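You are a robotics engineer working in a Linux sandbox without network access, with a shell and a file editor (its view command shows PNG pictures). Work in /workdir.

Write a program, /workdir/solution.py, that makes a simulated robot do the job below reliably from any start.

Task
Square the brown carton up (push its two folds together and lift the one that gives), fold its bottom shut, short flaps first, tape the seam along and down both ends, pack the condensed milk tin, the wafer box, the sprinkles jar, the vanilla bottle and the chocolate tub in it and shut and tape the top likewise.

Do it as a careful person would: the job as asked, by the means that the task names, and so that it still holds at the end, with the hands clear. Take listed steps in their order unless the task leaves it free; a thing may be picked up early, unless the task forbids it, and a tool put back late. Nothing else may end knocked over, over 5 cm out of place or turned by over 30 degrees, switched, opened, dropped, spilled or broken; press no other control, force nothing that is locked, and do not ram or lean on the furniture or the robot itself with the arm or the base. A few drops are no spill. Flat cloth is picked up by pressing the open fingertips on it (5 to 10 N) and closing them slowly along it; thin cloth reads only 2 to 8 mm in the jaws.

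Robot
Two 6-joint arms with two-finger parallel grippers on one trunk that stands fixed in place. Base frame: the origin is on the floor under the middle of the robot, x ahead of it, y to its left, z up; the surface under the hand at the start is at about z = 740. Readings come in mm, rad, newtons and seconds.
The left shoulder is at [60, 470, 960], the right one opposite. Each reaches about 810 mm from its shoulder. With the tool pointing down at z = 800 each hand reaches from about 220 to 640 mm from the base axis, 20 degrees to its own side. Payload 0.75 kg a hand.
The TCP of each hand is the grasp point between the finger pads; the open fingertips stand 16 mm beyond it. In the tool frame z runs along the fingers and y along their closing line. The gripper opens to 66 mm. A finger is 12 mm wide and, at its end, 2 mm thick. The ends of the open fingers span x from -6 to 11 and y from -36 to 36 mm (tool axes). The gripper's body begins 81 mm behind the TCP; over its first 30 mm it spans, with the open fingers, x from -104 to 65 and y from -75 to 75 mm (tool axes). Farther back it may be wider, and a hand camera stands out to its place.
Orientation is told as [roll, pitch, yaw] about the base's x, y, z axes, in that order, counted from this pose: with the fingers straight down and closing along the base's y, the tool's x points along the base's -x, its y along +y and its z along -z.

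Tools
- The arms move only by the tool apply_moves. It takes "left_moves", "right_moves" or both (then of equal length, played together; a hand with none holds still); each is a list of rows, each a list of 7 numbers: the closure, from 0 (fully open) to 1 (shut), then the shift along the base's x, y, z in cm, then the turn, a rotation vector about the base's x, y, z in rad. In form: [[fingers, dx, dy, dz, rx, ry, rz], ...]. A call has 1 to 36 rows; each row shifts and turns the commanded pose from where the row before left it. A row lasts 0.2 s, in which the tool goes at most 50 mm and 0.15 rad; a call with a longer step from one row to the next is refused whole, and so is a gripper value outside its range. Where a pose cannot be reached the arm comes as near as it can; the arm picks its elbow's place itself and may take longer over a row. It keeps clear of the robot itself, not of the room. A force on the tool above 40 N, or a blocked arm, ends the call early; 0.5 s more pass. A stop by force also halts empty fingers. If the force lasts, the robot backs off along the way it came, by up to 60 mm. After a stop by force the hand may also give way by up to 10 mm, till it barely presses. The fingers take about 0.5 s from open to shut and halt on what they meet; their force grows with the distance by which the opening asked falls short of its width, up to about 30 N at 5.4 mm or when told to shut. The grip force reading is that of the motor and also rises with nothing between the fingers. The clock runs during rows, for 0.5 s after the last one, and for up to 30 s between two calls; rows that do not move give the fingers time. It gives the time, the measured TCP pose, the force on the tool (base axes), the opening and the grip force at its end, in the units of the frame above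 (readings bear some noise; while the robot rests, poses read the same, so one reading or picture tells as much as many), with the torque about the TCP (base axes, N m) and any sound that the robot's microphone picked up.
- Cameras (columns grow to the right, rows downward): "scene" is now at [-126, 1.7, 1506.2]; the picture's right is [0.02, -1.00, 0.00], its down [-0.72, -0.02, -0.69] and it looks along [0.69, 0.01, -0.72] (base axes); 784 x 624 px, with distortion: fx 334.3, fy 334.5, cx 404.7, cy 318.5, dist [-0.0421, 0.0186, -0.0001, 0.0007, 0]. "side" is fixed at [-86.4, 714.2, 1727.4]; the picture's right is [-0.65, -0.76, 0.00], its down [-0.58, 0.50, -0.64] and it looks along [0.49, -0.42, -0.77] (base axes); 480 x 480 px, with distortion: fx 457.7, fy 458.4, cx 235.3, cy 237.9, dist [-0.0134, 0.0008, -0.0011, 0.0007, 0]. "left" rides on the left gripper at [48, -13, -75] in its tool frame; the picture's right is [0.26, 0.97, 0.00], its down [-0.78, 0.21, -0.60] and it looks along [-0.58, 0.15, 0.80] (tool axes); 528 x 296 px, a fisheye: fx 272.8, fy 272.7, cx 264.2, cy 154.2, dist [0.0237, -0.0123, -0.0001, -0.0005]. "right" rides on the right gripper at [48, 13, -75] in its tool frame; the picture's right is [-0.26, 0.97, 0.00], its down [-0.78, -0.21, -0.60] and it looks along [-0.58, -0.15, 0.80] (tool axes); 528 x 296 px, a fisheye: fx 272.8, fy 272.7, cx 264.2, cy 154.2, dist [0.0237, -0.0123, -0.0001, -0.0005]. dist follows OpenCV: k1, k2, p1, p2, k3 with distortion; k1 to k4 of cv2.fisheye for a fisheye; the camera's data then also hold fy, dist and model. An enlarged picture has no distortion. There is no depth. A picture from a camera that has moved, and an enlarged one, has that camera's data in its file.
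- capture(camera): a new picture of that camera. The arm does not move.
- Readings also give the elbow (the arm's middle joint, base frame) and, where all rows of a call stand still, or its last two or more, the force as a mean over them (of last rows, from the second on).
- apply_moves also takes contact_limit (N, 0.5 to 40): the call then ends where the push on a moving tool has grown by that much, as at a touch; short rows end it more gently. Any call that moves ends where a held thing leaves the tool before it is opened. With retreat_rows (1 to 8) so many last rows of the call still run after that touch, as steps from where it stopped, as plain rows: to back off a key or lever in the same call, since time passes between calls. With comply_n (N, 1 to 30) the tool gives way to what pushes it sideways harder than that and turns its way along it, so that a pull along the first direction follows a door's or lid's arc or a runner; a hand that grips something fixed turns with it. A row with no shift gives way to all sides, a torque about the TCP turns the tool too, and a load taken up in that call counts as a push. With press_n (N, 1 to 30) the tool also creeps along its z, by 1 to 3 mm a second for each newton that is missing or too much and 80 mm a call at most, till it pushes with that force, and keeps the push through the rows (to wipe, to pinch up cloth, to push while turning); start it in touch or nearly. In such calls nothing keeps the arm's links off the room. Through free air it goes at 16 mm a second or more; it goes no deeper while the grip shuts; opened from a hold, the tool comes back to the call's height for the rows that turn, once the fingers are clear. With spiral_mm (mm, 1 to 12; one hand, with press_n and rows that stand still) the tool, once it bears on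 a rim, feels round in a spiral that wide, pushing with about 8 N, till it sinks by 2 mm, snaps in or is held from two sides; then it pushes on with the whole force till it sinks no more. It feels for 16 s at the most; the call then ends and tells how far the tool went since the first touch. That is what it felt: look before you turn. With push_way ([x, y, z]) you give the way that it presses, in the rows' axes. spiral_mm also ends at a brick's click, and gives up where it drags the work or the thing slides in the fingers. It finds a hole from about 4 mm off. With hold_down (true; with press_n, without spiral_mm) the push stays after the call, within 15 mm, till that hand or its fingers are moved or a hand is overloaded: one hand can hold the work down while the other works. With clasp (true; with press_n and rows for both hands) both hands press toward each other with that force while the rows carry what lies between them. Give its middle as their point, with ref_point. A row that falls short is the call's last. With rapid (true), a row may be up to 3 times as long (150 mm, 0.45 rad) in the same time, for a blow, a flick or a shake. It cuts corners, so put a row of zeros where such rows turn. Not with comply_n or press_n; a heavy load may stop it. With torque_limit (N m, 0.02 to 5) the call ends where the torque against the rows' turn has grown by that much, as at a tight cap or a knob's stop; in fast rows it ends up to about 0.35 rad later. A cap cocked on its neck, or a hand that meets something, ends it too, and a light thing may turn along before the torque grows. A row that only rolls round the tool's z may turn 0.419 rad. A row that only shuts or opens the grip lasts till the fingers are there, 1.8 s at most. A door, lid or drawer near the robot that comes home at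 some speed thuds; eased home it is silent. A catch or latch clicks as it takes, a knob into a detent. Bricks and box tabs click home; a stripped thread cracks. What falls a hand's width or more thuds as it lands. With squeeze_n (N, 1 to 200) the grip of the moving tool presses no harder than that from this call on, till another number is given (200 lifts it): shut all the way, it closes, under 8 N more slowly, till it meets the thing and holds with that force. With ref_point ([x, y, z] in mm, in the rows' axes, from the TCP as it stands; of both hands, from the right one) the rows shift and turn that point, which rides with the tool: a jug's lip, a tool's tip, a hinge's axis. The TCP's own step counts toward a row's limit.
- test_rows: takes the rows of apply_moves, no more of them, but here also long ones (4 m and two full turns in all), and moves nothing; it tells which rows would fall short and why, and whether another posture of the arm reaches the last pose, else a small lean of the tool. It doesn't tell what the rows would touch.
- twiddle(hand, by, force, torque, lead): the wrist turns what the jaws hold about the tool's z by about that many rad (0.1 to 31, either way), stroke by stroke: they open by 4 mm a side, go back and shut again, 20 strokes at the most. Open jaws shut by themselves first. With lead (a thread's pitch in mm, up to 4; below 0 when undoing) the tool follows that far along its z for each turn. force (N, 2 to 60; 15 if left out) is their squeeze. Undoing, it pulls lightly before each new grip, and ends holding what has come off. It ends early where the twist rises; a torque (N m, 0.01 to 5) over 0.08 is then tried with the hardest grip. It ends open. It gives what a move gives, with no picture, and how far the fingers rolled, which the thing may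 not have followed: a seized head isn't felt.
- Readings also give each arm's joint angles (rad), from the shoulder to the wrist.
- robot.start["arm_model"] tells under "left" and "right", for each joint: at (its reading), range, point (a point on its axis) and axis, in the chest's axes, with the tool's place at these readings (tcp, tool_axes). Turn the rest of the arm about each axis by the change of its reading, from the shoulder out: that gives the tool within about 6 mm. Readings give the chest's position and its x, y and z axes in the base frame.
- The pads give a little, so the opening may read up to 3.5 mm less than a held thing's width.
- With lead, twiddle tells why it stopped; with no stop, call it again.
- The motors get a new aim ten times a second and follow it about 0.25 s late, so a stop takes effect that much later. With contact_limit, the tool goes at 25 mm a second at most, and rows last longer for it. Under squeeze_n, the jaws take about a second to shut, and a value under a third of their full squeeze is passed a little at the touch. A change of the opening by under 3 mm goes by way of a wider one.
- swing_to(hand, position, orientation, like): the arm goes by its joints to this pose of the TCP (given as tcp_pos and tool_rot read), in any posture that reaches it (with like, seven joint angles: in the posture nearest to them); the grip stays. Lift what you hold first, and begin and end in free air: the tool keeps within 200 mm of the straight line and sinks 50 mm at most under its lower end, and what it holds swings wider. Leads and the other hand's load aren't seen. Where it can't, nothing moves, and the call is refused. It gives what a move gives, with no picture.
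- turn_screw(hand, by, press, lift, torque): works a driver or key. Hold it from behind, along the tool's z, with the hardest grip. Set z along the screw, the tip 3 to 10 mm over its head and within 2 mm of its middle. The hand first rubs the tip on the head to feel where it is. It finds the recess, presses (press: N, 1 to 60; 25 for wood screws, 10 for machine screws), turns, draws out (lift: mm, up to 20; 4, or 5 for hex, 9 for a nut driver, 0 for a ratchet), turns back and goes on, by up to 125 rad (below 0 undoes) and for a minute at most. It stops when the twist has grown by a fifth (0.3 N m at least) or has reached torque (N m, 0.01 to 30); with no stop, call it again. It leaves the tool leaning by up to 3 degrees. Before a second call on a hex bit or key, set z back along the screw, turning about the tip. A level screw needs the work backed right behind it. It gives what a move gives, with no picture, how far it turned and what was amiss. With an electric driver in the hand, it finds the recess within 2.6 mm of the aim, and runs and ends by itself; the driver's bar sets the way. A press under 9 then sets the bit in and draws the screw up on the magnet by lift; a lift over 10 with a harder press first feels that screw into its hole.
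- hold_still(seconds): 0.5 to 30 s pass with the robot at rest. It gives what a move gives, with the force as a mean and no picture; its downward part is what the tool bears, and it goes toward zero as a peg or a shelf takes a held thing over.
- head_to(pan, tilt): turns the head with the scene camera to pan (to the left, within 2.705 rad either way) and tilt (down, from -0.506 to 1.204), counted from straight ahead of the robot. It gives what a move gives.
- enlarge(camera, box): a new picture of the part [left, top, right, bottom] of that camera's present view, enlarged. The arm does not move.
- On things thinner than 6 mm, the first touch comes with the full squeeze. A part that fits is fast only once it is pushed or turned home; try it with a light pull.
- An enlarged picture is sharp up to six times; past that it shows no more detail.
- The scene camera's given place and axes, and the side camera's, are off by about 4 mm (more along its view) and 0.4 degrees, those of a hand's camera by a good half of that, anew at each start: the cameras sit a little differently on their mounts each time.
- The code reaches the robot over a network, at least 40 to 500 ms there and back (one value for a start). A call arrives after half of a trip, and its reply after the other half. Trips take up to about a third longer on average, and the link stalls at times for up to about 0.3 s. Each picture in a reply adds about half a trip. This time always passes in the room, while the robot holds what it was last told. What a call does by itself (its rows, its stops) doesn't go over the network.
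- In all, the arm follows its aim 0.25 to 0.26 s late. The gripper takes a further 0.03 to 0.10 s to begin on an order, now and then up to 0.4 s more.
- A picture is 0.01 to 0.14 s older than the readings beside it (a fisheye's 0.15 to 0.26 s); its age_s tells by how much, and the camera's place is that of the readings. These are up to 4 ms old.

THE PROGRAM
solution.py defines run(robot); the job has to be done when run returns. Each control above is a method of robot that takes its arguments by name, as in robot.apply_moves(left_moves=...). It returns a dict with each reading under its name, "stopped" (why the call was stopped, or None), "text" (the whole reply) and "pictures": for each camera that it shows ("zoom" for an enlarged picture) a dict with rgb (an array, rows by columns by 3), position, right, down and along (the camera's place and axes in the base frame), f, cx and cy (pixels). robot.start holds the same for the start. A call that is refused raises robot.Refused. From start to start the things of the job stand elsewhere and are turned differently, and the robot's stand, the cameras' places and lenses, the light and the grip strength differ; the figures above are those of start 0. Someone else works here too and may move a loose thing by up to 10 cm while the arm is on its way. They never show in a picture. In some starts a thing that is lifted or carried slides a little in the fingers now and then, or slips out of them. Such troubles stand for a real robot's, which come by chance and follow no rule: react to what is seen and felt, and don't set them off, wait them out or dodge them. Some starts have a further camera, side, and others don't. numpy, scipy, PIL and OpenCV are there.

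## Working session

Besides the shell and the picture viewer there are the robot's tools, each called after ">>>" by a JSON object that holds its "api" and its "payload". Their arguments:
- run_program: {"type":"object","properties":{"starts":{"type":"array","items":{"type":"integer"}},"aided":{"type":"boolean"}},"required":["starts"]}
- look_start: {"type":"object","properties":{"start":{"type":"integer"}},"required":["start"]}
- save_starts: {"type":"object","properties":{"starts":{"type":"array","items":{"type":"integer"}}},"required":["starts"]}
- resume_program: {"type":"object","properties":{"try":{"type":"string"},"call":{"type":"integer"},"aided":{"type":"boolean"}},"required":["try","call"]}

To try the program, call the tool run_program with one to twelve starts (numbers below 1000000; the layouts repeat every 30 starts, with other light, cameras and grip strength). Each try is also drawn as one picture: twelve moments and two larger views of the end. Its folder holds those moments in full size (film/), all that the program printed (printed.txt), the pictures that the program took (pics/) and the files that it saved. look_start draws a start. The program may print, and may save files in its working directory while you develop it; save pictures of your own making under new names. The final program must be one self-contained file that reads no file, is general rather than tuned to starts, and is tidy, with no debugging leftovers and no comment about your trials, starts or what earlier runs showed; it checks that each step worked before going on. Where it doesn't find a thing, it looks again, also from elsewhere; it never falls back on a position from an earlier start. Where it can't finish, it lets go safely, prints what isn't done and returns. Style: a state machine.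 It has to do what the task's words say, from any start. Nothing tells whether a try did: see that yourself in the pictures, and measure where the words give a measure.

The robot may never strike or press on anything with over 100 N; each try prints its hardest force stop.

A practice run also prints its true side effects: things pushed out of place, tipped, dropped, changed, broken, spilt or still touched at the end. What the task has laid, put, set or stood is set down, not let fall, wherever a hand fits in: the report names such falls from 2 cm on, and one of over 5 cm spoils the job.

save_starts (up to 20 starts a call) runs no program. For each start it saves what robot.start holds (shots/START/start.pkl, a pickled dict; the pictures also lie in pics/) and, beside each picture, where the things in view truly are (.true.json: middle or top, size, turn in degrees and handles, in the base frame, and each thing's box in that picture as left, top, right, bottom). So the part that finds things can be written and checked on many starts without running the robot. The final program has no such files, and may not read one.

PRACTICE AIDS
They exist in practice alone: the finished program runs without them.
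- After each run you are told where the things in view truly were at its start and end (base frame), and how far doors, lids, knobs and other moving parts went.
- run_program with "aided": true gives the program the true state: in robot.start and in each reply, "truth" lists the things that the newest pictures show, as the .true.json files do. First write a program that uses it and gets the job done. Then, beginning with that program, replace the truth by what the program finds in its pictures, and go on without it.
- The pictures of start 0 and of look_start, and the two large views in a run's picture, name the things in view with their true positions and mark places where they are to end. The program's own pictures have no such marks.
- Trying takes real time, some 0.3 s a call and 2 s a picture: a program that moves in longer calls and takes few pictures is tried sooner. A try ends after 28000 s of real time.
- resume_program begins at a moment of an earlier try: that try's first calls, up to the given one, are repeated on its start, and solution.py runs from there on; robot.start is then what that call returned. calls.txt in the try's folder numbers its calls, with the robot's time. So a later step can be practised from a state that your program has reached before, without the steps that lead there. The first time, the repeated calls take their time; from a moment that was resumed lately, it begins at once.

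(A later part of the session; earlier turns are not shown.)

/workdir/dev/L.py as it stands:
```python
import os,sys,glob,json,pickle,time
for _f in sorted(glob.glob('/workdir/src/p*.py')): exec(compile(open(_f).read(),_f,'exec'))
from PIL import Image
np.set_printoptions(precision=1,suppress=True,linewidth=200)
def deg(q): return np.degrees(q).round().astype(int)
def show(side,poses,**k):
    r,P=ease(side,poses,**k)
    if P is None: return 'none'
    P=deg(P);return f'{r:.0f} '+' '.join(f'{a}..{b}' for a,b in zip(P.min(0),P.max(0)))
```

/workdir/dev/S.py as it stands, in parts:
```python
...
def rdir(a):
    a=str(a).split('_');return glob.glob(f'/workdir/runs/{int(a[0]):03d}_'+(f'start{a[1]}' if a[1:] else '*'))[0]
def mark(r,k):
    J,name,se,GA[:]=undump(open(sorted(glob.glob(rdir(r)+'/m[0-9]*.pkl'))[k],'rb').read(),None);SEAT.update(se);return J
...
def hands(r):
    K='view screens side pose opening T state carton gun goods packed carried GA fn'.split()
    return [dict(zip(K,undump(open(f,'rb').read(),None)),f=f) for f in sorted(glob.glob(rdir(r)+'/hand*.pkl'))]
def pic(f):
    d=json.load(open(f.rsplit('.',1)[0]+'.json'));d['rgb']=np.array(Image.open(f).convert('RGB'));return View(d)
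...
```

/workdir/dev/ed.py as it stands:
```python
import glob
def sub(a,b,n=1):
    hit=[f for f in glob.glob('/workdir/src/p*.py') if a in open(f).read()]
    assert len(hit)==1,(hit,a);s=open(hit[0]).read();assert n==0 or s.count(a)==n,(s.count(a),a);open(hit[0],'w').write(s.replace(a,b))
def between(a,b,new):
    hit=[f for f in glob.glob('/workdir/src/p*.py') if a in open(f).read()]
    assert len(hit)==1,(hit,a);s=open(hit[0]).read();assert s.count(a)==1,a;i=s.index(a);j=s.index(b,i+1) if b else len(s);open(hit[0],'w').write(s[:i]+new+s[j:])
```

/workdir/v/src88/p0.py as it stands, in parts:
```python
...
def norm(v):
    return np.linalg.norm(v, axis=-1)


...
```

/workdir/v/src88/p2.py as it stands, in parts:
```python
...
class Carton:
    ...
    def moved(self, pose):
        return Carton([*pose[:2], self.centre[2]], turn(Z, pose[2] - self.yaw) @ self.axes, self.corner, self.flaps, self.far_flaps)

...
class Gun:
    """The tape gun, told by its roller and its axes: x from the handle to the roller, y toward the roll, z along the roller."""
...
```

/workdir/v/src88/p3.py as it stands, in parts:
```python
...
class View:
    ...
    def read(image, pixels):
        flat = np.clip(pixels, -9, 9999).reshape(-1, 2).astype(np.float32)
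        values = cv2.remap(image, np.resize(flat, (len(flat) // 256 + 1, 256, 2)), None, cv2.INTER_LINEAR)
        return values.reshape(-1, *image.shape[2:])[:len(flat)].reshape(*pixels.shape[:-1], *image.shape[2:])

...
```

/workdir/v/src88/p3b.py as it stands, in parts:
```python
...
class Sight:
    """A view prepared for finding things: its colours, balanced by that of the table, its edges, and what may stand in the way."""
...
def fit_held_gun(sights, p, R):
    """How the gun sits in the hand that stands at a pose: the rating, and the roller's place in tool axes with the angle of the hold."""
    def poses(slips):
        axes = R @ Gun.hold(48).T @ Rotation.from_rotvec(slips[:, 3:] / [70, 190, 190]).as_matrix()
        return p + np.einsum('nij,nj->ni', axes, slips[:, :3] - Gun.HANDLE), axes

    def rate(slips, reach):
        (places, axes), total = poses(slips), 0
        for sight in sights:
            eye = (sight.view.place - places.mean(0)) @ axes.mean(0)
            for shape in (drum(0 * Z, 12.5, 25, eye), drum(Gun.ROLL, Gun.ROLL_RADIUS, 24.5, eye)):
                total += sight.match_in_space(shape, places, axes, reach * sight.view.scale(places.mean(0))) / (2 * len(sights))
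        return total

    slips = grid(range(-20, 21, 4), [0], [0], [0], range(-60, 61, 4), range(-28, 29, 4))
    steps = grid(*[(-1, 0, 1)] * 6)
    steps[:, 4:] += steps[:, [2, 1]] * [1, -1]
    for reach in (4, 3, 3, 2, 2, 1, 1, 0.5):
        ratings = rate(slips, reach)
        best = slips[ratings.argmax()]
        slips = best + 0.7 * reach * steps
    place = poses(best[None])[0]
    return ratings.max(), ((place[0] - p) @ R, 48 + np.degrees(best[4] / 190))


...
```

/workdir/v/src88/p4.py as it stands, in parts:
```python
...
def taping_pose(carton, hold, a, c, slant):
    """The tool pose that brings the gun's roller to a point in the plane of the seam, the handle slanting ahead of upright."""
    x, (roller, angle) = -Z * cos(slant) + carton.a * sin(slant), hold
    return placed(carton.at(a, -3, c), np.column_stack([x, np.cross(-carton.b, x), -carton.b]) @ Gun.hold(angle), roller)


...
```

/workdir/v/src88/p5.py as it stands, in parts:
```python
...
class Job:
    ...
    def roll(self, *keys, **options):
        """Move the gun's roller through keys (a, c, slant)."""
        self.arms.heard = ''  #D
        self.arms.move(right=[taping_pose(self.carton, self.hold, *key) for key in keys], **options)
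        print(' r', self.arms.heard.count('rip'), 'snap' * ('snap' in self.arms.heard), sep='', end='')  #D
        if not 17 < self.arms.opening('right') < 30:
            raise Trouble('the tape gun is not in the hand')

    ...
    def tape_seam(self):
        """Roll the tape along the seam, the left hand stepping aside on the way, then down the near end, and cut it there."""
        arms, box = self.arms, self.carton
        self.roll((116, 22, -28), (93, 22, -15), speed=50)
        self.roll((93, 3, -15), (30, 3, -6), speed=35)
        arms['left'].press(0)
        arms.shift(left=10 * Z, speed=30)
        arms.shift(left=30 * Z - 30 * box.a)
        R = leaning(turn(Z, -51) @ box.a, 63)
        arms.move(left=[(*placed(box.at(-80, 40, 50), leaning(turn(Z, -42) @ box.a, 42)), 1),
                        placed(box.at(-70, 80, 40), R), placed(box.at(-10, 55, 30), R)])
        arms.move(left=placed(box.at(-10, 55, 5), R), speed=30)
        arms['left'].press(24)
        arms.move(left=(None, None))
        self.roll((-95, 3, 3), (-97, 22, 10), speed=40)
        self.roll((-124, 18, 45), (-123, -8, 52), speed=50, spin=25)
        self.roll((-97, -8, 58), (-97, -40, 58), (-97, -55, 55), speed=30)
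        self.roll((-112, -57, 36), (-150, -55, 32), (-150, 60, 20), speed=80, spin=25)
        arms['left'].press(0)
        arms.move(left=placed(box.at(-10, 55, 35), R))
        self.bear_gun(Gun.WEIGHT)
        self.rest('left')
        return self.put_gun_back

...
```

```bash
cd /workdir && cat > /tmp/e.py <<'E'
exec(open('/workdir/dev/ed.py').read())
sub("range(-60, 61, 4), range(-28, 29, 4))","range(-60, 61, 4), (-4, 0, 4))")
sub("""        self.roll((-97, -8, 58), (-97, -40, 58), (-97, -55, 55), speed=30)
""","""        wall = min(2 * self.passes, 4) - 99
        self.roll((wall, -8, 58), (wall + 3, -40, 58), (wall + 4, -55, 56), speed=30)
""")
E
python3 /tmp/e.py; cat > /tmp/t.py <<'E'
exec(open('/workdir/dev/S.py').read())
for r in ('88_133','88_136','88_137','86_124'):
    J=mark(r,3);fs=sorted(glob.glob(rdir(r)+'/pics/*.png'))
    for h in hands(r):
        if h['fn'] in('tape','take_gun','_hg2') and h['opening']<30 or h['state']=='tape':
            i=[k for k,f in enumerate(fs) if h['side'] in os.path.basename(f) and norm(pic(f).place-h['view'].place)<40 and np.array_equal(np.array(Image.open(f).convert('RGB')),h['view'].rgb)]
            if not i or h['side']!='left': continue
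            k=int(os.path.basename([m for m in sorted(glob.glob(rdir(r)+'/m*_tape_[0-9]*.pkl')) if 'check' not in m][0])[1:3])
            Jm=mark(r,k);p,R=taping_pose(h['carton'],Jm.hold,130,35,-35)
            S=[Sight(h['view'],h['screens']),Sight(pic(fs[i[0]+1]).moved(J.eyes.mounts['scene']),[])]
            ra,hold=fit_held_gun(S,p,R);print(r,round(ra,2),Gun.hold(52)@hold[0]+Gun.HANDLE,round(hold[1]))
E
python3 /tmp/t.py
```

```text
88_133 0.48 [ 5.3  1.3 -7.4] 55
88_133 0.45 [ 7.4  2.2 -6.3] 54
88_133 0.48 [ 8.7  1.9 -6.4] 55
88_133 0.48 [ 8.9  0.7 -7.9] 55
88_136 0.48 [ 1.2  4.6 16.7] 46
88_136 0.44 [ 1.5  2.4 15.3] 46
88_136 0.46 [ 1.3  2.5 14.1] 47
88_137 0.46 [ 5.2  4.1 20.7] 46
88_137 0.47 [ 4.8  4.1 18.1] 46
86_124 0.45 [  3.8   1.4 -11.7] 55
86_124 0.44 [  3.1   2.4 -11.7] 55
86_124 0.44 [  3.2   0.7 -11.6] 55
```

```bash
cd /workdir && python3 dev/dry.py 7 | grep -E 'tape_seam|FAIL|^ ?t[0-9]'; dev/final && cp solution.py v/final89.py && cp -r src v/src89 && python3 -m pyflakes solution.py 2>&1 | head
```

```text
 tape_seam t264 cpu0 (hands9@383:3/15)
 tape_seam t697 cpu0 (jump-23@None hands9@383:4/16 taur10@383:19/20)
 t712 cpu11
  2431  16323 127152 solution.py
2421:            print(f'{state.__name__}: {trouble}')
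2429:        print('Not done: ' + '; '.join(job.undone()) + '.')
2431:        print('The carton is packed, shut and taped.')
python3.13: No module named pyflakes
```

>>> {"api": "run_program", "payload": {"starts": [144,145,146,147,148,149,150,151,152,153,154,155]}}

```text
start 144: the program ran to its end; ended at 1274 s after 592 calls; force stops 0; side effects: none; picture: runs/089_start144/film.png
truly, at the start (base frame, mm): brown carton middle [455.0, -40.0, 742.0], turned -94.0 degrees; condensed milk tin middle [422.0, 123.0, 773.0], turned -88.0 degrees; brown carton inside top [405.0, -37.0, 818.0], turned -94.0 degrees; wafer box middle [516.0, 117.0, 780.0], turned 34.0 degrees; sprinkles jar middle [479.0, 196.0, 777.0], turned -72.0 degrees; vanilla bottle middle [571.0, 189.0, 781.0], turned -85.0 degrees; chocolate tub middle [552.0, 262.0, 767.0], turned 97.0 degrees; coil spring middle [423.0, 276.0, 762.0], turned -90.0 degrees; avocado wedge middle [332.0, 306.0, 756.0], turned -84.0 degrees; crank paddle middle [460.0, 356.0, 800.0], turned 0.0 degrees; lock knob middle [477.0, 276.0, 761.0], turned -90.0 degrees; blue tasting dish middle [332.0, 335.0, 744.0], turned -90.0 degrees; avocado cube middle [332.0, 364.0, 756.0], turned -96.0 degrees; oak peg board middle [450.0, 328.0, 757.0], turned -90.0 degrees; brown carton back bottom flap middle [352.0, -183.0, 751.0], turned to 0.0 degrees (shut 90.0, open 0.0); brown carton front bottom flap middle [361.0, -34.0, 742.0], turned to 0.0 degrees (shut 90.0, open 0.0)
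truly, at the end (base frame, mm): brown carton middle [449.0, -73.0, 797.0], turned -45.0 degrees; condensed milk tin middle [342.0, -135.0, 780.0], turned 32.0 degrees; brown carton inside top [395.0, -127.0, 748.0], turned -45.0 degrees; wafer box middle [407.0, -180.0, 787.0], turned 36.0 degrees; sprinkles jar middle [452.0, -126.0, 785.0], turned -117.0 degrees; vanilla bottle middle [344.0, -76.0, 788.0], turned -52.0 degrees; chocolate tub middle [390.0, -84.0, 774.0], turned -100.0 degrees; push pop tube middle [319.0, -622.0, 777.0], turned -90.0 degrees; push pop lid middle [311.0, -536.0, 749.0], turned -90.0 degrees; avocado cube middle [332.0, 364.0, 756.0], turned -96.0 degrees; crank paddle middle [460.0, 356.0, 800.0], turned 0.0 degrees; push pop tube middle [401.0, -622.0, 777.0], turned -90.0 degrees; push pop lid middle [398.0, -536.0, 749.0], turned -90.0 degrees; avocado wedge middle [332.0, 306.0, 756.0], turned -84.0 degrees; blue tasting dish middle [332.0, 335.0, 744.0], turned -90.0 degrees; plunger middle [330.0, -741.0, 780.0], turned -90.0 degrees
truly, parts that move: brown carton back bottom flap turns from 90 (shut) to 0 (open) degrees: 0 at the start, -9 to 90.6 on the way, 90 at the end; brown carton front bottom flap turns from 90 (shut) to 0 (open) degrees: 0 at the start, -3.8 to 90.3 on the way, 90 at the end; brown carton right bottom flap turns from 90 (shut) to 0 (open) degrees: -0 at the start, -0.1 to 100.9 on the way, 89.7 at the end; brown carton left bottom flap turns from 90 (shut) to 0 (open) degrees: 0 at the start, 0 to 101.2 on the way, 89.7 at the end; brown carton left wall turns from 90 (shut) to 0 (open) degrees: 2 at the start, 2 to 94.1 on the way, 87.4 at the end; brown carton left top flap turns from 90 (shut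) to 0 (open) degrees: 0 at the start, -61.4 to 101 on the way, 90 at the end; brown carton front top flap turns from 90 (shut) to 0 (open) degrees: 0 at the start, -59.5 to 90.6 on the way, 90.3 at the end; brown carton back wall turns from 90 (shut) to 0 (open) degrees: 178 at the start, 85.9 to 178 on the way, 92.6 at the end
pack: stopped in row 8 (right hand): the held thing left the tool; the commanded pose is now the measured one
The carton is packed, shut and taped.

start 145: the program ran to its end; ended at 271 s after 157 calls; force stops 0; side effects: none; picture: runs/089_start145/film.png
truly, at the start (base frame, mm): brown carton middle [493.0, -50.0, 742.0], turned -79.0 degrees; condensed milk tin middle [440.0, 148.0, 773.0], turned -115.0 degrees; brown carton inside top [445.0, -60.0, 818.0], turned -79.0 degrees; wafer box middle [325.0, 127.0, 780.0], turned 40.0 degrees; sprinkles jar middle [526.0, 190.0, 777.0], turned 83.0 degrees; vanilla bottle middle [578.0, 126.0, 781.0], turned -131.0 degrees; chocolate tub middle [639.0, 236.0, 767.0], turned 42.0 degrees; brown carton left bottom flap middle [400.0, -43.0, 748.0], turned to 0.0 degrees (shut 90.0, open 0.0); brown carton front bottom flap middle [401.0, -68.0, 742.0], turned to 0.0 degrees (shut 90.0, open 0.0); brown carton back bottom flap middle [430.0, -215.0, 751.0], turned to 0.0 degrees (shut 90.0, open 0.0); brown carton left wall middle [489.0, -26.0, 748.0], turned to 2.0 degrees (shut 90.0, open 0.0); coil spring middle [423.0, 276.0, 762.0], turned -90.0 degrees; brown carton right bottom flap middle [439.0, -239.0, 744.0], turned to -0.0 degrees (shut 90.0, open 0.0); crank paddle middle [460.0, 356.0, 800.0], turned 0.0 degrees; avocado wedge middle [332.0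, 306.0, 756.0], turned -84.0 degrees; brown carton back wall middle [522.0, -197.0, 751.0], turned to 178.0 degrees (shut 90.0, open 0.0)
truly, at the end (base frame, mm): brown carton middle [329.0, 10.0, 871.0], turned -56.0 degrees; condensed milk tin middle [455.0, 201.0, 773.0], turned -155.0 degrees; brown carton inside top [393.0, 53.0, 921.0], turned -56.0 degrees; wafer box middle [278.0, 138.0, 780.0], turned 70.0 degrees; sprinkles jar middle [526.0, 190.0, 777.0], turned 83.0 degrees; vanilla bottle middle [578.0, 126.0, 781.0], turned -131.0 degrees; chocolate tub middle [639.0, 236.0, 767.0], turned 42.0 degrees; push pop tube middle [319.0, -622.0, 777.0], turned -90.0 degrees; push pop lid middle [311.0, -536.0, 749.0], turned -90.0 degrees; push pop tube middle [401.0, -622.0, 777.0], turned -90.0 degrees; push pop lid middle [398.0, -536.0, 749.0], turned -90.0 degrees; plunger middle [330.0, -741.0, 780.0], turned -90.0 degrees; avocado cube middle [332.0, 364.0, 756.0], turned -96.0 degrees; crank paddle middle [460.0, 356.0, 800.0], turned 0.0 degrees; avocado wedge middle [332.0, 306.0, 756.0], turned -84.0 degrees; blue tasting dish middle [332.0, 335.0, 744.0], turned -90.0 degrees
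truly, parts that move: brown carton left bottom flap turns from 90 (shut) to 0 (open) degrees: 0 at the start, 0 to 7.5 on the way, 0.9 at the end; brown carton front bottom flap turns from 90 (shut) to 0 (open) degrees: 0 at the start, 0 to 0.2 on the way, 0.2 at the end; brown carton back bottom flap turns from 90 (shut) to 0 (open) degrees: 0 at the start, -10.1 to 1 on the way, 1 at the end; brown carton left wall turns from 90 (shut) to 0 (open) degrees: 2 at the start, 2 to 93.8 on the way, 32.8 at the end; brown carton right bottom flap turns from 90 (shut) to 0 (open) degrees: -0 at the start, -0.3 to -0 on the way, -0.3 at the end; brown carton back wall turns from 90 (shut) to 0 (open) degrees: 178 at the start, 86.2 to 178 on the way, 147.2 at the end; brown carton left top flap turns from 90 (shut) to 0 (open) degrees: 0 at the start, 0 to 0 on the way, 0 at the end; brown carton front top flap turns from 90 (shut) to 0 (open) degrees: 0 at the start, 0 to 0.1 on the way, 0.1 at the end
stand: the carton is not as expected
recover: the carton is not as expected
recover: the carton is not as expected
recover: the carton is not as expected
recover: the carton is not as expected
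Not done: square the carton up; fold its bottom shut; tape its bottom; pack the condensed milk tin, the wafer box, the sprinkles jar, the vanilla bottle, the chocolate tub; fold its top shut; tape its top.

start 146: the program ran to its end; ended at 1445 s after 630 calls; force stops 0; side effects: none; picture: runs/089_start146/film.png
truly, at the start (base frame, mm): brown carton middle [389.0, -117.0, 742.0], turned -92.0 degrees; condensed milk tin middle [354.0, 75.0, 773.0], turned -131.0 degrees; brown carton inside top [340.0, -115.0, 818.0], turned -92.0 degrees; wafer box middle [570.0, -42.0, 780.0], turned 98.0 degrees; sprinkles jar middle [464.0, 86.0, 777.0], turned 4.0 degrees; vanilla bottle middle [242.0, 50.0, 781.0], turned 171.0 degrees; chocolate tub middle [562.0, 214.0, 767.0], turned -82.0 degrees; coil spring middle [373.0, 226.0, 762.0], turned -90.0 degrees; brown carton left bottom flap middle [300.0, -89.0, 748.0], turned to 0.0 degrees (shut 90.0, open 0.0); brown carton front bottom flap middle [295.0, -113.0, 742.0], turned to 0.0 degrees (shut 90.0, open 0.0); brown carton back bottom flap middle [289.0, -263.0, 751.0], turned to 0.0 degrees (shut 90.0, open 0.0); lock knob middle [427.0, 226.0, 761.0], turned -90.0 degrees; brown carton left wall middle [390.0, -92.0, 748.0], turned to 2.0 degrees (shut 90.0, open 0.0); brown carton back wall middle [383.0, -267.0, 751.0], turned to 178.0 degrees (shut 90.0, open 0.0); crank paddle middle [410.0, 306.0, 800.0], turned 0.0 degrees; avocado wedge middle [282.0, 256.0, 756.0], turned -84.0 degrees
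truly, at the end (base frame, mm): brown carton middle [463.0, -127.0, 797.0], turned -49.0 degrees; condensed milk tin middle [358.0, -183.0, 780.0], turned -84.0 degrees; brown carton inside top [405.0, -178.0, 748.0], turned -49.0 degrees; wafer box middle [415.0, -236.0, 787.0], turned -148.0 degrees; sprinkles jar middle [463.0, -185.0, 785.0], turned -15.0 degrees; vanilla bottle middle [359.0, -129.0, 788.0], turned 22.0 degrees; chocolate tub middle [408.0, -133.0, 774.0], turned -120.0 degrees; push pop lid middle [261.0, -586.0, 749.0], turned -90.0 degrees; crank paddle middle [410.0, 306.0, 800.0], turned 0.0 degrees; yellow pudding basin middle [415.0, 460.0, 776.0], turned -90.0 degrees; push pop lid middle [348.0, -586.0, 749.0], turned -90.0 degrees; avocado cube middle [282.0, 314.0, 756.0], turned -96.0 degrees; push pop tube middle [269.0, -672.0, 777.0], turned -90.0 degrees; push pop tube middle [351.0, -672.0, 777.0], turned -90.0 degrees; green tape gun middle [427.0, -444.0, 769.0], turned 6.0 degrees; blue tasting dish middle [282.0, 285.0, 744.0], turned -90.0 degrees
truly, parts that move: brown carton left bottom flap turns from 90 (shut) to 0 (open) degrees: 0 at the start, 0 to 101.5 on the way, 89.7 at the end; brown carton front bottom flap turns from 90 (shut) to 0 (open) degrees: 0 at the start, -3.6 to 90.4 on the way, 90 at the end; brown carton back bottom flap turns from 90 (shut) to 0 (open) degrees: 0 at the start, -10 to 90.6 on the way, 90 at the end; brown carton left wall turns from 90 (shut) to 0 (open) degrees: 2 at the start, 2 to 93.7 on the way, 87.5 at the end; brown carton back wall turns from 90 (shut) to 0 (open) degrees: 178 at the start, 86.3 to 178 on the way, 92.5 at the end; brown carton left top flap turns from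 90 (shut) to 0 (open) degrees: 0 at the start, -61.1 to 100.2 on the way, 90 at the end; brown carton front top flap turns from 90 (shut) to 0 (open) degrees: 0 at the start, -59.7 to 90.6 on the way, 90.3 at the end; brown carton back top flap turns from 90 (shut) to 0 (open) degrees: 0 at the start, -62.1 to 90.3 on the way, 90.2 at the end
tape: stopped in row 9 (right hand): the held thing left the tool; the commanded pose is now the measured one
take_gun: the tape gun does not sit well in the hand
The carton is packed, shut and taped.

start 147: the program ran to its end; ended at 1038 s after 464 calls; force stops 0; side effects: none; picture: runs/089_start147/film.png
truly, at the start (base frame, mm): brown carton middle [366.0, -85.0, 742.0], turned -86.0 degrees; condensed milk tin middle [302.0, 108.0, 773.0], turned 159.0 degrees; brown carton inside top [317.0, -88.0, 818.0], turned -86.0 degrees; wafer box middle [575.0, 131.0, 780.0], turned -47.0 degrees; sprinkles jar middle [384.0, 138.0, 777.0], turned 165.0 degrees; vanilla bottle middle [610.0, 209.0, 781.0], turned -161.0 degrees; chocolate tub middle [486.0, 77.0, 767.0], turned -112.0 degrees; coil spring middle [423.0, 226.0, 762.0], turned -90.0 degrees; brown carton left wall middle [364.0, -60.0, 748.0], turned to 2.0 degrees (shut 90.0, open 0.0); brown carton left bottom flap middle [275.0, -66.0, 748.0], turned to 0.0 degrees (shut 90.0, open 0.0); avocado wedge middle [332.0, 256.0, 756.0], turned -84.0 degrees; brown carton front bottom flap middle [272.0, -91.0, 742.0], turned to 0.0 degrees (shut 90.0, open 0.0); brown carton back wall middle [376.0, -234.0, 751.0], turned to 178.0 degrees (shut 90.0, open 0.0); lock knob middle [477.0, 226.0, 761.0], turned -90.0 degrees; brown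 carton back bottom flap middle [283.0, -241.0, 751.0], turned to 0.0 degrees (shut 90.0, open 0.0); brown carton left top flap middle [454.0, -54.0, 748.0], turned to 0.0 degrees (shut 90.0, open 0.0)
truly, at the end (base frame, mm): brown carton middle [457.0, -112.0, 797.0], turned -46.0 degrees; condensed milk tin middle [349.0, -173.0, 780.0], turned -53.0 degrees; brown carton inside top [402.0, -165.0, 748.0], turned -46.0 degrees; wafer box middle [416.0, -219.0, 787.0], turned -137.0 degrees; vanilla bottle middle [353.0, -117.0, 788.0], turned 107.0 degrees; push pop lid middle [311.0, -586.0, 749.0], turned -90.0 degrees; push pop tube middle [319.0, -672.0, 777.0], turned -90.0 degrees; avocado cube middle [332.0, 314.0, 756.0], turned -96.0 degrees; push pop lid middle [398.0, -586.0, 749.0], turned -90.0 degrees; crank paddle middle [460.0, 306.0, 800.0], turned 0.0 degrees; yellow pudding basin middle [465.0, 460.0, 776.0], turned -90.0 degrees; push pop tube middle [401.0, -672.0, 777.0], turned -90.0 degrees; blue tasting dish middle [332.0, 285.0, 744.0], turned -90.0 degrees; avocado wedge middle [332.0, 256.0, 756.0], turned -84.0 degrees; green tape gun middle [459.0, -461.0, 769.0], turned 3.0 degrees; plunger middle [330.0, -790.0, 780.0], turned -90.0 degrees
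truly, parts that move: brown carton left wall turns from 90 (shut) to 0 (open) degrees: 2 at the start, 2 to 93.9 on the way, 87.4 at the end; brown carton left bottom flap turns from 90 (shut) to 0 (open) degrees: 0 at the start, 0 to 100 on the way, 89.7 at the end; brown carton front bottom flap turns from 90 (shut) to 0 (open) degrees: 0 at the start, -3.8 to 90.4 on the way, 90 at the end; brown carton back wall turns from 90 (shut) to 0 (open) degrees: 178 at the start, 86.1 to 178 on the way, 92.6 at the end; brown carton back bottom flap turns from 90 (shut) to 0 (open) degrees: 0 at the start, -10.4 to 90.6 on the way, 90 at the end; brown carton left top flap turns from 90 (shut) to 0 (open) degrees: 0 at the start, -61.3 to 100.9 on the way, 90 at the end; brown carton front top flap turns from 90 (shut) to 0 (open) degrees: 0 at the start, -60.1 to 90.6 on the way, 90.3 at the end; brown carton back top flap turns from 90 (shut) to 0 (open) degrees: 0 at the start, -62.2 to 90.3 on the way, 90.2 at the end
The carton is packed, shut and taped.

start 148: the program ran to its end; ended at 1030 s after 510 calls; force stops 0; side effects: none; picture: runs/089_start148/film.png
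truly, at the start (base frame, mm): condensed milk tin middle [307.0, 57.0, 773.0], turned 31.0 degrees; brown carton inside top [398.0, -140.0, 818.0], turned -105.0 degrees; wafer box middle [557.0, 153.0, 780.0], turned 106.0 degrees; sprinkles jar middle [418.0, 72.0, 777.0], turned 97.0 degrees; vanilla bottle middle [596.0, 28.0, 781.0], turned -170.0 degrees; chocolate tub middle [511.0, 20.0, 767.0], turned 137.0 degrees; brown carton back bottom flap middle [317.0, -273.0, 751.0], turned to 0.0 degrees (shut 90.0, open 0.0); brown carton back wall middle [407.0, -297.0, 751.0], turned to 178.0 degrees (shut 90.0, open 0.0); brown carton front bottom flap middle [355.0, -128.0, 742.0], turned to 0.0 degrees (shut 90.0, open 0.0); brown carton left bottom flap middle [366.0, -105.0, 748.0], turned to 0.0 degrees (shut 90.0, open 0.0); brown carton left wall middle [453.0, -128.0, 748.0], turned to 2.0 degrees (shut 90.0, open 0.0); brown carton back top flap middle [498.0, -321.0, 751.0], turned to 0.0 degrees (shut 90.0, open 0.0); brown carton left top flap middle [539.0, -151.0, 748.0], turned to 0.0 degrees (shut 90.0, open 0.0); brown carton front top flap middle [537.0, -177.0, 742.0], turned to 0.0 degrees (shut 90.0, open 0.0); yellow pudding basin middle [465.0, 410.0, 776.0], turned -90.0 degrees; green tape gun middle [451.0, -505.0, 769.0], turned 8.0 degrees
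truly, at the end (base frame, mm): brown carton middle [452.0, -111.0, 797.0], turned -45.0 degrees; condensed milk tin middle [349.0, -172.0, 780.0], turned -105.0 degrees; brown carton inside top [397.0, -165.0, 748.0], turned -45.0 degrees; wafer box middle [411.0, -220.0, 787.0], turned 45.0 degrees; sprinkles jar middle [457.0, -164.0, 785.0], turned 90.0 degrees; vanilla bottle middle [349.0, -119.0, 788.0], turned -136.0 degrees; chocolate tub middle [394.0, -124.0, 774.0], turned -89.0 degrees; push pop lid middle [311.0, -636.0, 749.0], turned -90.0 degrees; yellow pudding basin middle [465.0, 410.0, 776.0], turned -90.0 degrees; push pop lid middle [398.0, -636.0, 749.0], turned -90.0 degrees; avocado cube middle [332.0, 264.0, 756.0], turned -96.0 degrees; green tape gun middle [456.0, -506.0, 769.0], turned 8.0 degrees; push pop tube middle [319.0, -722.0, 777.0], turned -90.0 degrees; crank paddle middle [460.0, 256.0, 800.0], turned 0.0 degrees; push pop tube middle [401.0, -722.0, 777.0], turned -90.0 degrees; blue tasting dish middle [332.0, 235.0, 744.0], turned -90.0 degrees
truly, parts that move: brown carton back bottom flap turns from 90 (shut) to 0 (open) degrees: 0 at the start, -9.8 to 90.6 on the way, 90 at the end; brown carton back wall turns from 90 (shut) to 0 (open) degrees: 178 at the start, 86.3 to 178 on the way, 92.6 at the end; brown carton front bottom flap turns from 90 (shut) to 0 (open) degrees: 0 at the start, -3.7 to 90.4 on the way, 90 at the end; brown carton left bottom flap turns from 90 (shut) to 0 (open) degrees: 0 at the start, 0 to 100.1 on the way, 89.7 at the end; brown carton left wall turns from 90 (shut) to 0 (open) degrees: 2 at the start, 2 to 93.7 on the way, 87.4 at the end; brown carton back top flap turns from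 90 (shut) to 0 (open) degrees: 0 at the start, -60.8 to 90.3 on the way, 90.2 at the end; brown carton left top flap turns from 90 (shut) to 0 (open) degrees: 0 at the start, -61.9 to 99.3 on the way, 90 at the end; brown carton front top flap turns from 90 (shut) to 0 (open) degrees: 0 at the start, -60.3 to 90.5 on the way, 90.3 at the end
The carton is packed, shut and taped.

start 149: the program ran to its end; ended at 1014 s after 498 calls; force stops 0; side effects: none; picture: runs/089_start149/film.png
truly, at the start (base frame, mm): brown carton middle [363.0, -129.0, 742.0], turned -72.0 degrees; condensed milk tin middle [319.0, 149.0, 773.0], turned -17.0 degrees; brown carton inside top [316.0, -144.0, 818.0], turned -72.0 degrees; wafer box middle [651.0, 114.0, 780.0], turned 141.0 degrees; sprinkles jar middle [385.0, 46.0, 777.0], turned 156.0 degrees; vanilla bottle middle [535.0, -24.0, 781.0], turned 106.0 degrees; chocolate tub middle [463.0, 153.0, 767.0], turned 158.0 degrees; brown carton left bottom flap middle [270.0, -133.0, 748.0], turned to 0.0 degrees (shut 90.0, open 0.0); brown carton front bottom flap middle [274.0, -158.0, 742.0], turned to 0.0 degrees (shut 90.0, open 0.0); coil spring middle [373.0, 226.0, 762.0], turned -90.0 degrees; avocado wedge middle [282.0, 256.0, 756.0], turned -84.0 degrees; brown carton left wall middle [356.0, -105.0, 748.0], turned to 2.0 degrees (shut 90.0, open 0.0); brown carton back bottom flap middle [320.0, -301.0, 751.0], turned to 0.0 degrees (shut 90.0, open 0.0); brown carton back wall middle [409.0, -272.0, 751.0], turned to 178.0 degrees (shut 90.0, open 0.0); lock knob middle [427.0, 226.0, 761.0], turned -90.0 degrees; crank paddle middle [410.0, 306.0, 800.0], turned 0.0 degrees
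truly, at the end (base frame, mm): brown carton middle [447.0, -110.0, 797.0], turned -49.0 degrees; condensed milk tin middle [334.0, -169.0, 780.0], turned 139.0 degrees; brown carton inside top [390.0, -160.0, 748.0], turned -49.0 degrees; wafer box middle [402.0, -213.0, 787.0], turned 40.0 degrees; sprinkles jar middle [445.0, -163.0, 785.0], turned 12.0 degrees; vanilla bottle middle [341.0, -112.0, 788.0], turned -63.0 degrees; chocolate tub middle [385.0, -120.0, 774.0], turned -109.0 degrees; crank paddle middle [410.0, 306.0, 800.0], turned 0.0 degrees; push pop lid middle [261.0, -586.0, 749.0], turned -90.0 degrees; yellow pudding basin middle [415.0, 460.0, 776.0], turned -90.0 degrees; avocado cube middle [282.0, 314.0, 756.0], turned -96.0 degrees; push pop lid middle [348.0, -586.0, 749.0], turned -90.0 degrees; push pop tube middle [269.0, -672.0, 777.0], turned -90.0 degrees; push pop tube middle [351.0, -672.0, 777.0], turned -90.0 degrees; green tape gun middle [414.0, -445.0, 769.0], turned -1.0 degrees; blue tasting dish middle [282.0, 285.0, 744.0], turned -90.0 degrees
truly, parts that move: brown carton left bottom flap turns from 90 (shut) to 0 (open) degrees: 0 at the start, 0 to 100.4 on the way, 89.7 at the end; brown carton front bottom flap turns from 90 (shut) to 0 (open) degrees: 0 at the start, -4 to 90.3 on the way, 90 at the end; brown carton left wall turns from 90 (shut) to 0 (open) degrees: 2 at the start, 2 to 93.7 on the way, 87.4 at the end; brown carton back bottom flap turns from 90 (shut) to 0 (open) degrees: 0 at the start, -9.7 to 90.6 on the way, 90 at the end; brown carton back wall turns from 90 (shut) to 0 (open) degrees: 178 at the start, 86.3 to 178 on the way, 92.6 at the end; brown carton left top flap turns from 90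 (shut) to 0 (open) degrees: 0 at the start, -62.1 to 100.3 on the way, 90 at the end; brown carton front top flap turns from 90 (shut) to 0 (open) degrees: 0 at the start, -59.3 to 90.6 on the way, 90.3 at the end; brown carton back top flap turns from 90 (shut) to 0 (open) degrees: 0 at the start, -61.9 to 90.3 on the way, 90.2 at the end
The carton is packed, shut and taped.

start 150: the program ran to its end; ended at 956 s after 469 calls; force stops 0; side effects: none; picture: runs/089_start150/film.png
truly, at the start (base frame, mm): condensed milk tin middle [359.0, 206.0, 773.0], turned -3.0 degrees; brown carton inside top [444.0, -40.0, 818.0], turned -94.0 degrees; wafer box middle [442.0, 154.0, 780.0], turned 74.0 degrees; sprinkles jar middle [618.0, 145.0, 777.0], turned -4.0 degrees; vanilla bottle middle [548.0, 144.0, 781.0], turned 172.0 degrees; chocolate tub middle [643.0, 233.0, 767.0], turned 63.0 degrees; brown carton back bottom flap middle [388.0, -186.0, 751.0], turned to 0.0 degrees (shut 90.0, open 0.0); brown carton front bottom flap middle [399.0, -36.0, 742.0], turned to 0.0 degrees (shut 90.0, open 0.0); brown carton left bottom flap middle [405.0, -12.0, 748.0], turned to 0.0 degrees (shut 90.0, open 0.0); brown carton right bottom flap middle [390.0, -211.0, 744.0], turned to -0.0 degrees (shut 90.0, open 0.0); brown carton back wall middle [481.0, -193.0, 751.0], turned to 178.0 degrees (shut 90.0, open 0.0); brown carton left wall middle [495.0, -19.0, 748.0], turned to 2.0 degrees (shut 90.0, open 0.0); brown carton right wall middle [479.0, -218.0, 744.0], turned to 2.0 degrees (shut 90.0, open 0.0); brown carton back top flap middle [575.0, -200.0, 751.0], turned to 0.0 degrees (shut 90.0, open 0.0); brown carton left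 top flap middle [585.0, -26.0, 748.0], turned to 0.0 degrees (shut 90.0, open 0.0); brown carton right top flap middle [569.0, -225.0, 744.0], turned to -0.0 degrees (shut 90.0, open 0.0)
truly, at the end (base frame, mm): brown carton middle [450.0, -98.0, 797.0], turned -46.0 degrees; condensed milk tin middle [339.0, -162.0, 780.0], turned 130.0 degrees; brown carton inside top [395.0, -151.0, 748.0], turned -46.0 degrees; wafer box middle [406.0, -204.0, 787.0], turned -145.0 degrees; sprinkles jar middle [450.0, -154.0, 785.0], turned -95.0 degrees; vanilla bottle middle [345.0, -100.0, 788.0], turned -54.0 degrees; chocolate tub middle [391.0, -111.0, 774.0], turned -99.0 degrees; push pop tube middle [319.0, -622.0, 777.0], turned -90.0 degrees; push pop lid middle [311.0, -536.0, 749.0], turned -90.0 degrees; avocado cube middle [332.0, 364.0, 756.0], turned -96.0 degrees; crank paddle middle [460.0, 356.0, 800.0], turned 0.0 degrees; push pop tube middle [401.0, -622.0, 777.0], turned -90.0 degrees; push pop lid middle [398.0, -536.0, 749.0], turned -90.0 degrees; avocado wedge middle [332.0, 306.0, 756.0], turned -84.0 degrees; blue tasting dish middle [332.0, 335.0, 744.0], turned -90.0 degrees; plunger middle [330.0, -740.0, 780.0], turned -90.0 degrees
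truly, parts that move: brown carton back bottom flap turns from 90 (shut) to 0 (open) degrees: 0 at the start, -9.7 to 90.3 on the way, 90 at the end; brown carton front bottom flap turns from 90 (shut) to 0 (open) degrees: 0 at the start, -3.5 to 90.3 on the way, 90 at the end; brown carton left bottom flap turns from 90 (shut) to 0 (open) degrees: 0 at the start, 0 to 100.7 on the way, 89.7 at the end; brown carton right bottom flap turns from 90 (shut) to 0 (open) degrees: -0 at the start, -0.1 to 100.4 on the way, 89.7 at the end; brown carton back wall turns from 90 (shut) to 0 (open) degrees: 178 at the start, 85.7 to 178 on the way, 92.6 at the end; brown carton left wall turns from 90 (shut) to 0 (open) degrees: 2 at the start, 2 to 94.3 on the way, 87.4 at the end; brown carton right wall turns from 90 (shut) to 0 (open) degrees: 2 at the start, 2 to 94.3 on the way, 87.4 at the end; brown carton back top flap turns from 90 (shut) to 0 (open) degrees: 0 at the start, -61.9 to 90.3 on the way, 90.2 at the end
The carton is packed, shut and taped.

start 151: the program ran to its end; ended at 1198 s after 568 calls; force stops 0; side effects: none; picture: runs/089_start151/film.png
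truly, at the start (base frame, mm): brown carton middle [422.0, -45.0, 742.0], turned -80.0 degrees; condensed milk tin middle [437.0, 135.0, 773.0], turned -3.0 degrees; brown carton inside top [373.0, -54.0, 818.0], turned -80.0 degrees; wafer box middle [653.0, 193.0, 780.0], turned -96.0 degrees; sprinkles jar middle [348.0, 119.0, 777.0], turned 158.0 degrees; vanilla bottle middle [570.0, 190.0, 781.0], turned 19.0 degrees; chocolate tub middle [590.0, 112.0, 767.0], turned -88.0 degrees; brown carton left bottom flap middle [329.0, -37.0, 748.0], turned to 0.0 degrees (shut 90.0, open 0.0); brown carton front bottom flap middle [329.0, -62.0, 742.0], turned to 0.0 degrees (shut 90.0, open 0.0); brown carton back bottom flap middle [356.0, -210.0, 751.0], turned to 0.0 degrees (shut 90.0, open 0.0); brown carton left wall middle [417.0, -21.0, 748.0], turned to 2.0 degrees (shut 90.0, open 0.0); avocado wedge middle [382.0, 306.0, 756.0], turned -84.0 degrees; brown carton back wall middle [449.0, -193.0, 751.0], turned to 178.0 degrees (shut 90.0, open 0.0); brown carton right bottom flap middle [365.0, -234.0, 744.0], turned to -0.0 degrees (shut 90.0, open 0.0); coil spring middle [473.0, 276.0, 762.0], turned -90.0 degrees; brown carton right wall middle [453.0, -218.0, 744.0], turned to 2.0 degrees (shut 90.0, open 0.0)
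truly, at the end (base frame, mm): brown carton middle [458.0, -106.0, 797.0], turned -48.0 degrees; condensed milk tin middle [349.0, -166.0, 780.0], turned -149.0 degrees; brown carton inside top [401.0, -158.0, 748.0], turned -48.0 degrees; wafer box middle [409.0, -216.0, 787.0], turned -139.0 degrees; sprinkles jar middle [456.0, -168.0, 785.0], turned 36.0 degrees; vanilla bottle middle [354.0, -110.0, 788.0], turned 92.0 degrees; chocolate tub middle [402.0, -116.0, 774.0], turned -136.0 degrees; push pop tube middle [369.0, -622.0, 777.0], turned -90.0 degrees; push pop lid middle [361.0, -536.0, 749.0], turned -90.0 degrees; avocado cube middle [382.0, 364.0, 756.0], turned -96.0 degrees; avocado wedge middle [382.0, 306.0, 756.0], turned -84.0 degrees; blue tasting dish middle [382.0, 335.0, 744.0], turned -90.0 degrees; plunger middle [380.0, -741.0, 780.0], turned -90.0 degrees; push pop tube middle [451.0, -622.0, 777.0], turned -90.0 degrees; push pop lid middle [448.0, -536.0, 749.0], turned -90.0 degrees; crank paddle middle [510.0, 356.0, 800.0], turned 0.0 degrees
truly, parts that move: brown carton left bottom flap turns from 90 (shut) to 0 (open) degrees: 0 at the start, 0 to 100.2 on the way, 89.7 at the end; brown carton front bottom flap turns from 90 (shut) to 0 (open) degrees: 0 at the start, -3.5 to 90.3 on the way, 90 at the end; brown carton back bottom flap turns from 90 (shut) to 0 (open) degrees: 0 at the start, -9.8 to 90.6 on the way, 90 at the end; brown carton left wall turns from 90 (shut) to 0 (open) degrees: 2 at the start, 2 to 94 on the way, 87.4 at the end; brown carton back wall turns from 90 (shut) to 0 (open) degrees: 178 at the start, 86 to 178 on the way, 92.6 at the end; brown carton right bottom flap turns from 90 (shut)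 to 0 (open) degrees: -0 at the start, -0.6 to 99.8 on the way, 89.7 at the end; brown carton right wall turns from 90 (shut) to 0 (open) degrees: 2 at the start, 2 to 94 on the way, 87.4 at the end; brown carton left top flap turns from 90 (shut) to 0 (open) degrees: 0 at the start, -63.6 to 99.6 on the way, 90 at the end
pack: the sprinkles jar is not where it was
The carton is packed, shut and taped.

start 152: the program ran to its end; ended at 1120 s after 508 calls; force stops 0; side effects: none; picture: runs/089_start152/film.png
truly, at the start (base frame, mm): brown carton middle [381.0, -77.0, 742.0], turned -119.0 degrees; condensed milk tin middle [355.0, 120.0, 773.0], turned 112.0 degrees; brown carton inside top [338.0, -53.0, 818.0], turned -119.0 degrees; wafer box middle [512.0, 211.0, 780.0], turned 154.0 degrees; sprinkles jar middle [463.0, 132.0, 777.0], turned -156.0 degrees; vanilla bottle middle [530.0, 5.0, 781.0], turned 55.0 degrees; chocolate tub middle [623.0, 128.0, 767.0], turned 0.0 degrees; brown carton back wall middle [309.0, -208.0, 751.0], turned to 178.0 degrees (shut 90.0, open 0.0); brown carton left wall middle [393.0, -55.0, 748.0], turned to 2.0 degrees (shut 90.0, open 0.0); brown carton back bottom flap middle [227.0, -163.0, 751.0], turned to 0.0 degrees (shut 90.0, open 0.0); brown carton right wall middle [297.0, -231.0, 744.0], turned to 2.0 degrees (shut 90.0, open 0.0); brown carton front bottom flap middle [299.0, -32.0, 742.0], turned to 0.0 degrees (shut 90.0, open 0.0); brown carton left bottom flap middle [314.0, -12.0, 748.0], turned to 0.0 degrees (shut 90.0, open 0.0); brown carton back top flap middle [391.0, -254.0, 751.0], turned to 0.0 degrees (shut 90.0, open 0.0); coil spring middle [373.0, 226.0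, 762.0], turned -90.0 degrees; brown carton left top flap middle [472.0, -98.0, 748.0], turned to 0.0 degrees (shut 90.0, open 0.0)
truly, at the end (base frame, mm): brown carton middle [458.0, -110.0, 797.0], turned -46.0 degrees; condensed milk tin middle [351.0, -168.0, 780.0], turned -24.0 degrees; brown carton inside top [402.0, -163.0, 748.0], turned -46.0 degrees; wafer box middle [417.0, -214.0, 787.0], turned -136.0 degrees; sprinkles jar middle [462.0, -164.0, 785.0], turned 69.0 degrees; vanilla bottle middle [354.0, -115.0, 788.0], turned 133.0 degrees; chocolate tub middle [401.0, -118.0, 774.0], turned -56.0 degrees; push pop lid middle [261.0, -586.0, 749.0], turned -90.0 degrees; crank paddle middle [410.0, 306.0, 800.0], turned 0.0 degrees; yellow pudding basin middle [415.0, 460.0, 776.0], turned -90.0 degrees; push pop lid middle [348.0, -586.0, 749.0], turned -90.0 degrees; avocado cube middle [282.0, 314.0, 756.0], turned -96.0 degrees; push pop tube middle [269.0, -672.0, 777.0], turned -90.0 degrees; push pop tube middle [351.0, -672.0, 777.0], turned -90.0 degrees; green tape gun middle [430.0, -455.0, 769.0], turned 8.0 degrees; blue tasting dish middle [282.0, 285.0, 744.0], turned -90.0 degrees
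truly, parts that move: brown carton back wall turns from 90 (shut) to 0 (open) degrees: 178 at the start, 85.8 to 178 on the way, 92.6 at the end; brown carton left wall turns from 90 (shut) to 0 (open) degrees: 2 at the start, 2 to 94.2 on the way, 87.4 at the end; brown carton back bottom flap turns from 90 (shut) to 0 (open) degrees: 0 at the start, -10.7 to 90.6 on the way, 90 at the end; brown carton right wall turns from 90 (shut) to 0 (open) degrees: 2 at the start, 2 to 94.2 on the way, 87.4 at the end; brown carton front bottom flap turns from 90 (shut) to 0 (open) degrees: 0 at the start, -3.6 to 90.3 on the way, 90 at the end; brown carton left bottom flap turns from 90 (shut) to 0 (open) degrees: 0 at the start, 0 to 100.6 on the way, 89.7 at the end; brown carton back top flap turns from 90 (shut) to 0 (open) degrees: 0 at the start, -62.4 to 90.3 on the way, 90.2 at the end; brown carton left top flap turns from 90 (shut) to 0 (open) degrees: 0 at the start, -61.3 to 100.9 on the way, 90 at the end
The carton is packed, shut and taped.

start 153: the program ran to its end; ended at 1099 s after 521 calls; force stops 0; side effects: none; picture: runs/089_start153/film.png
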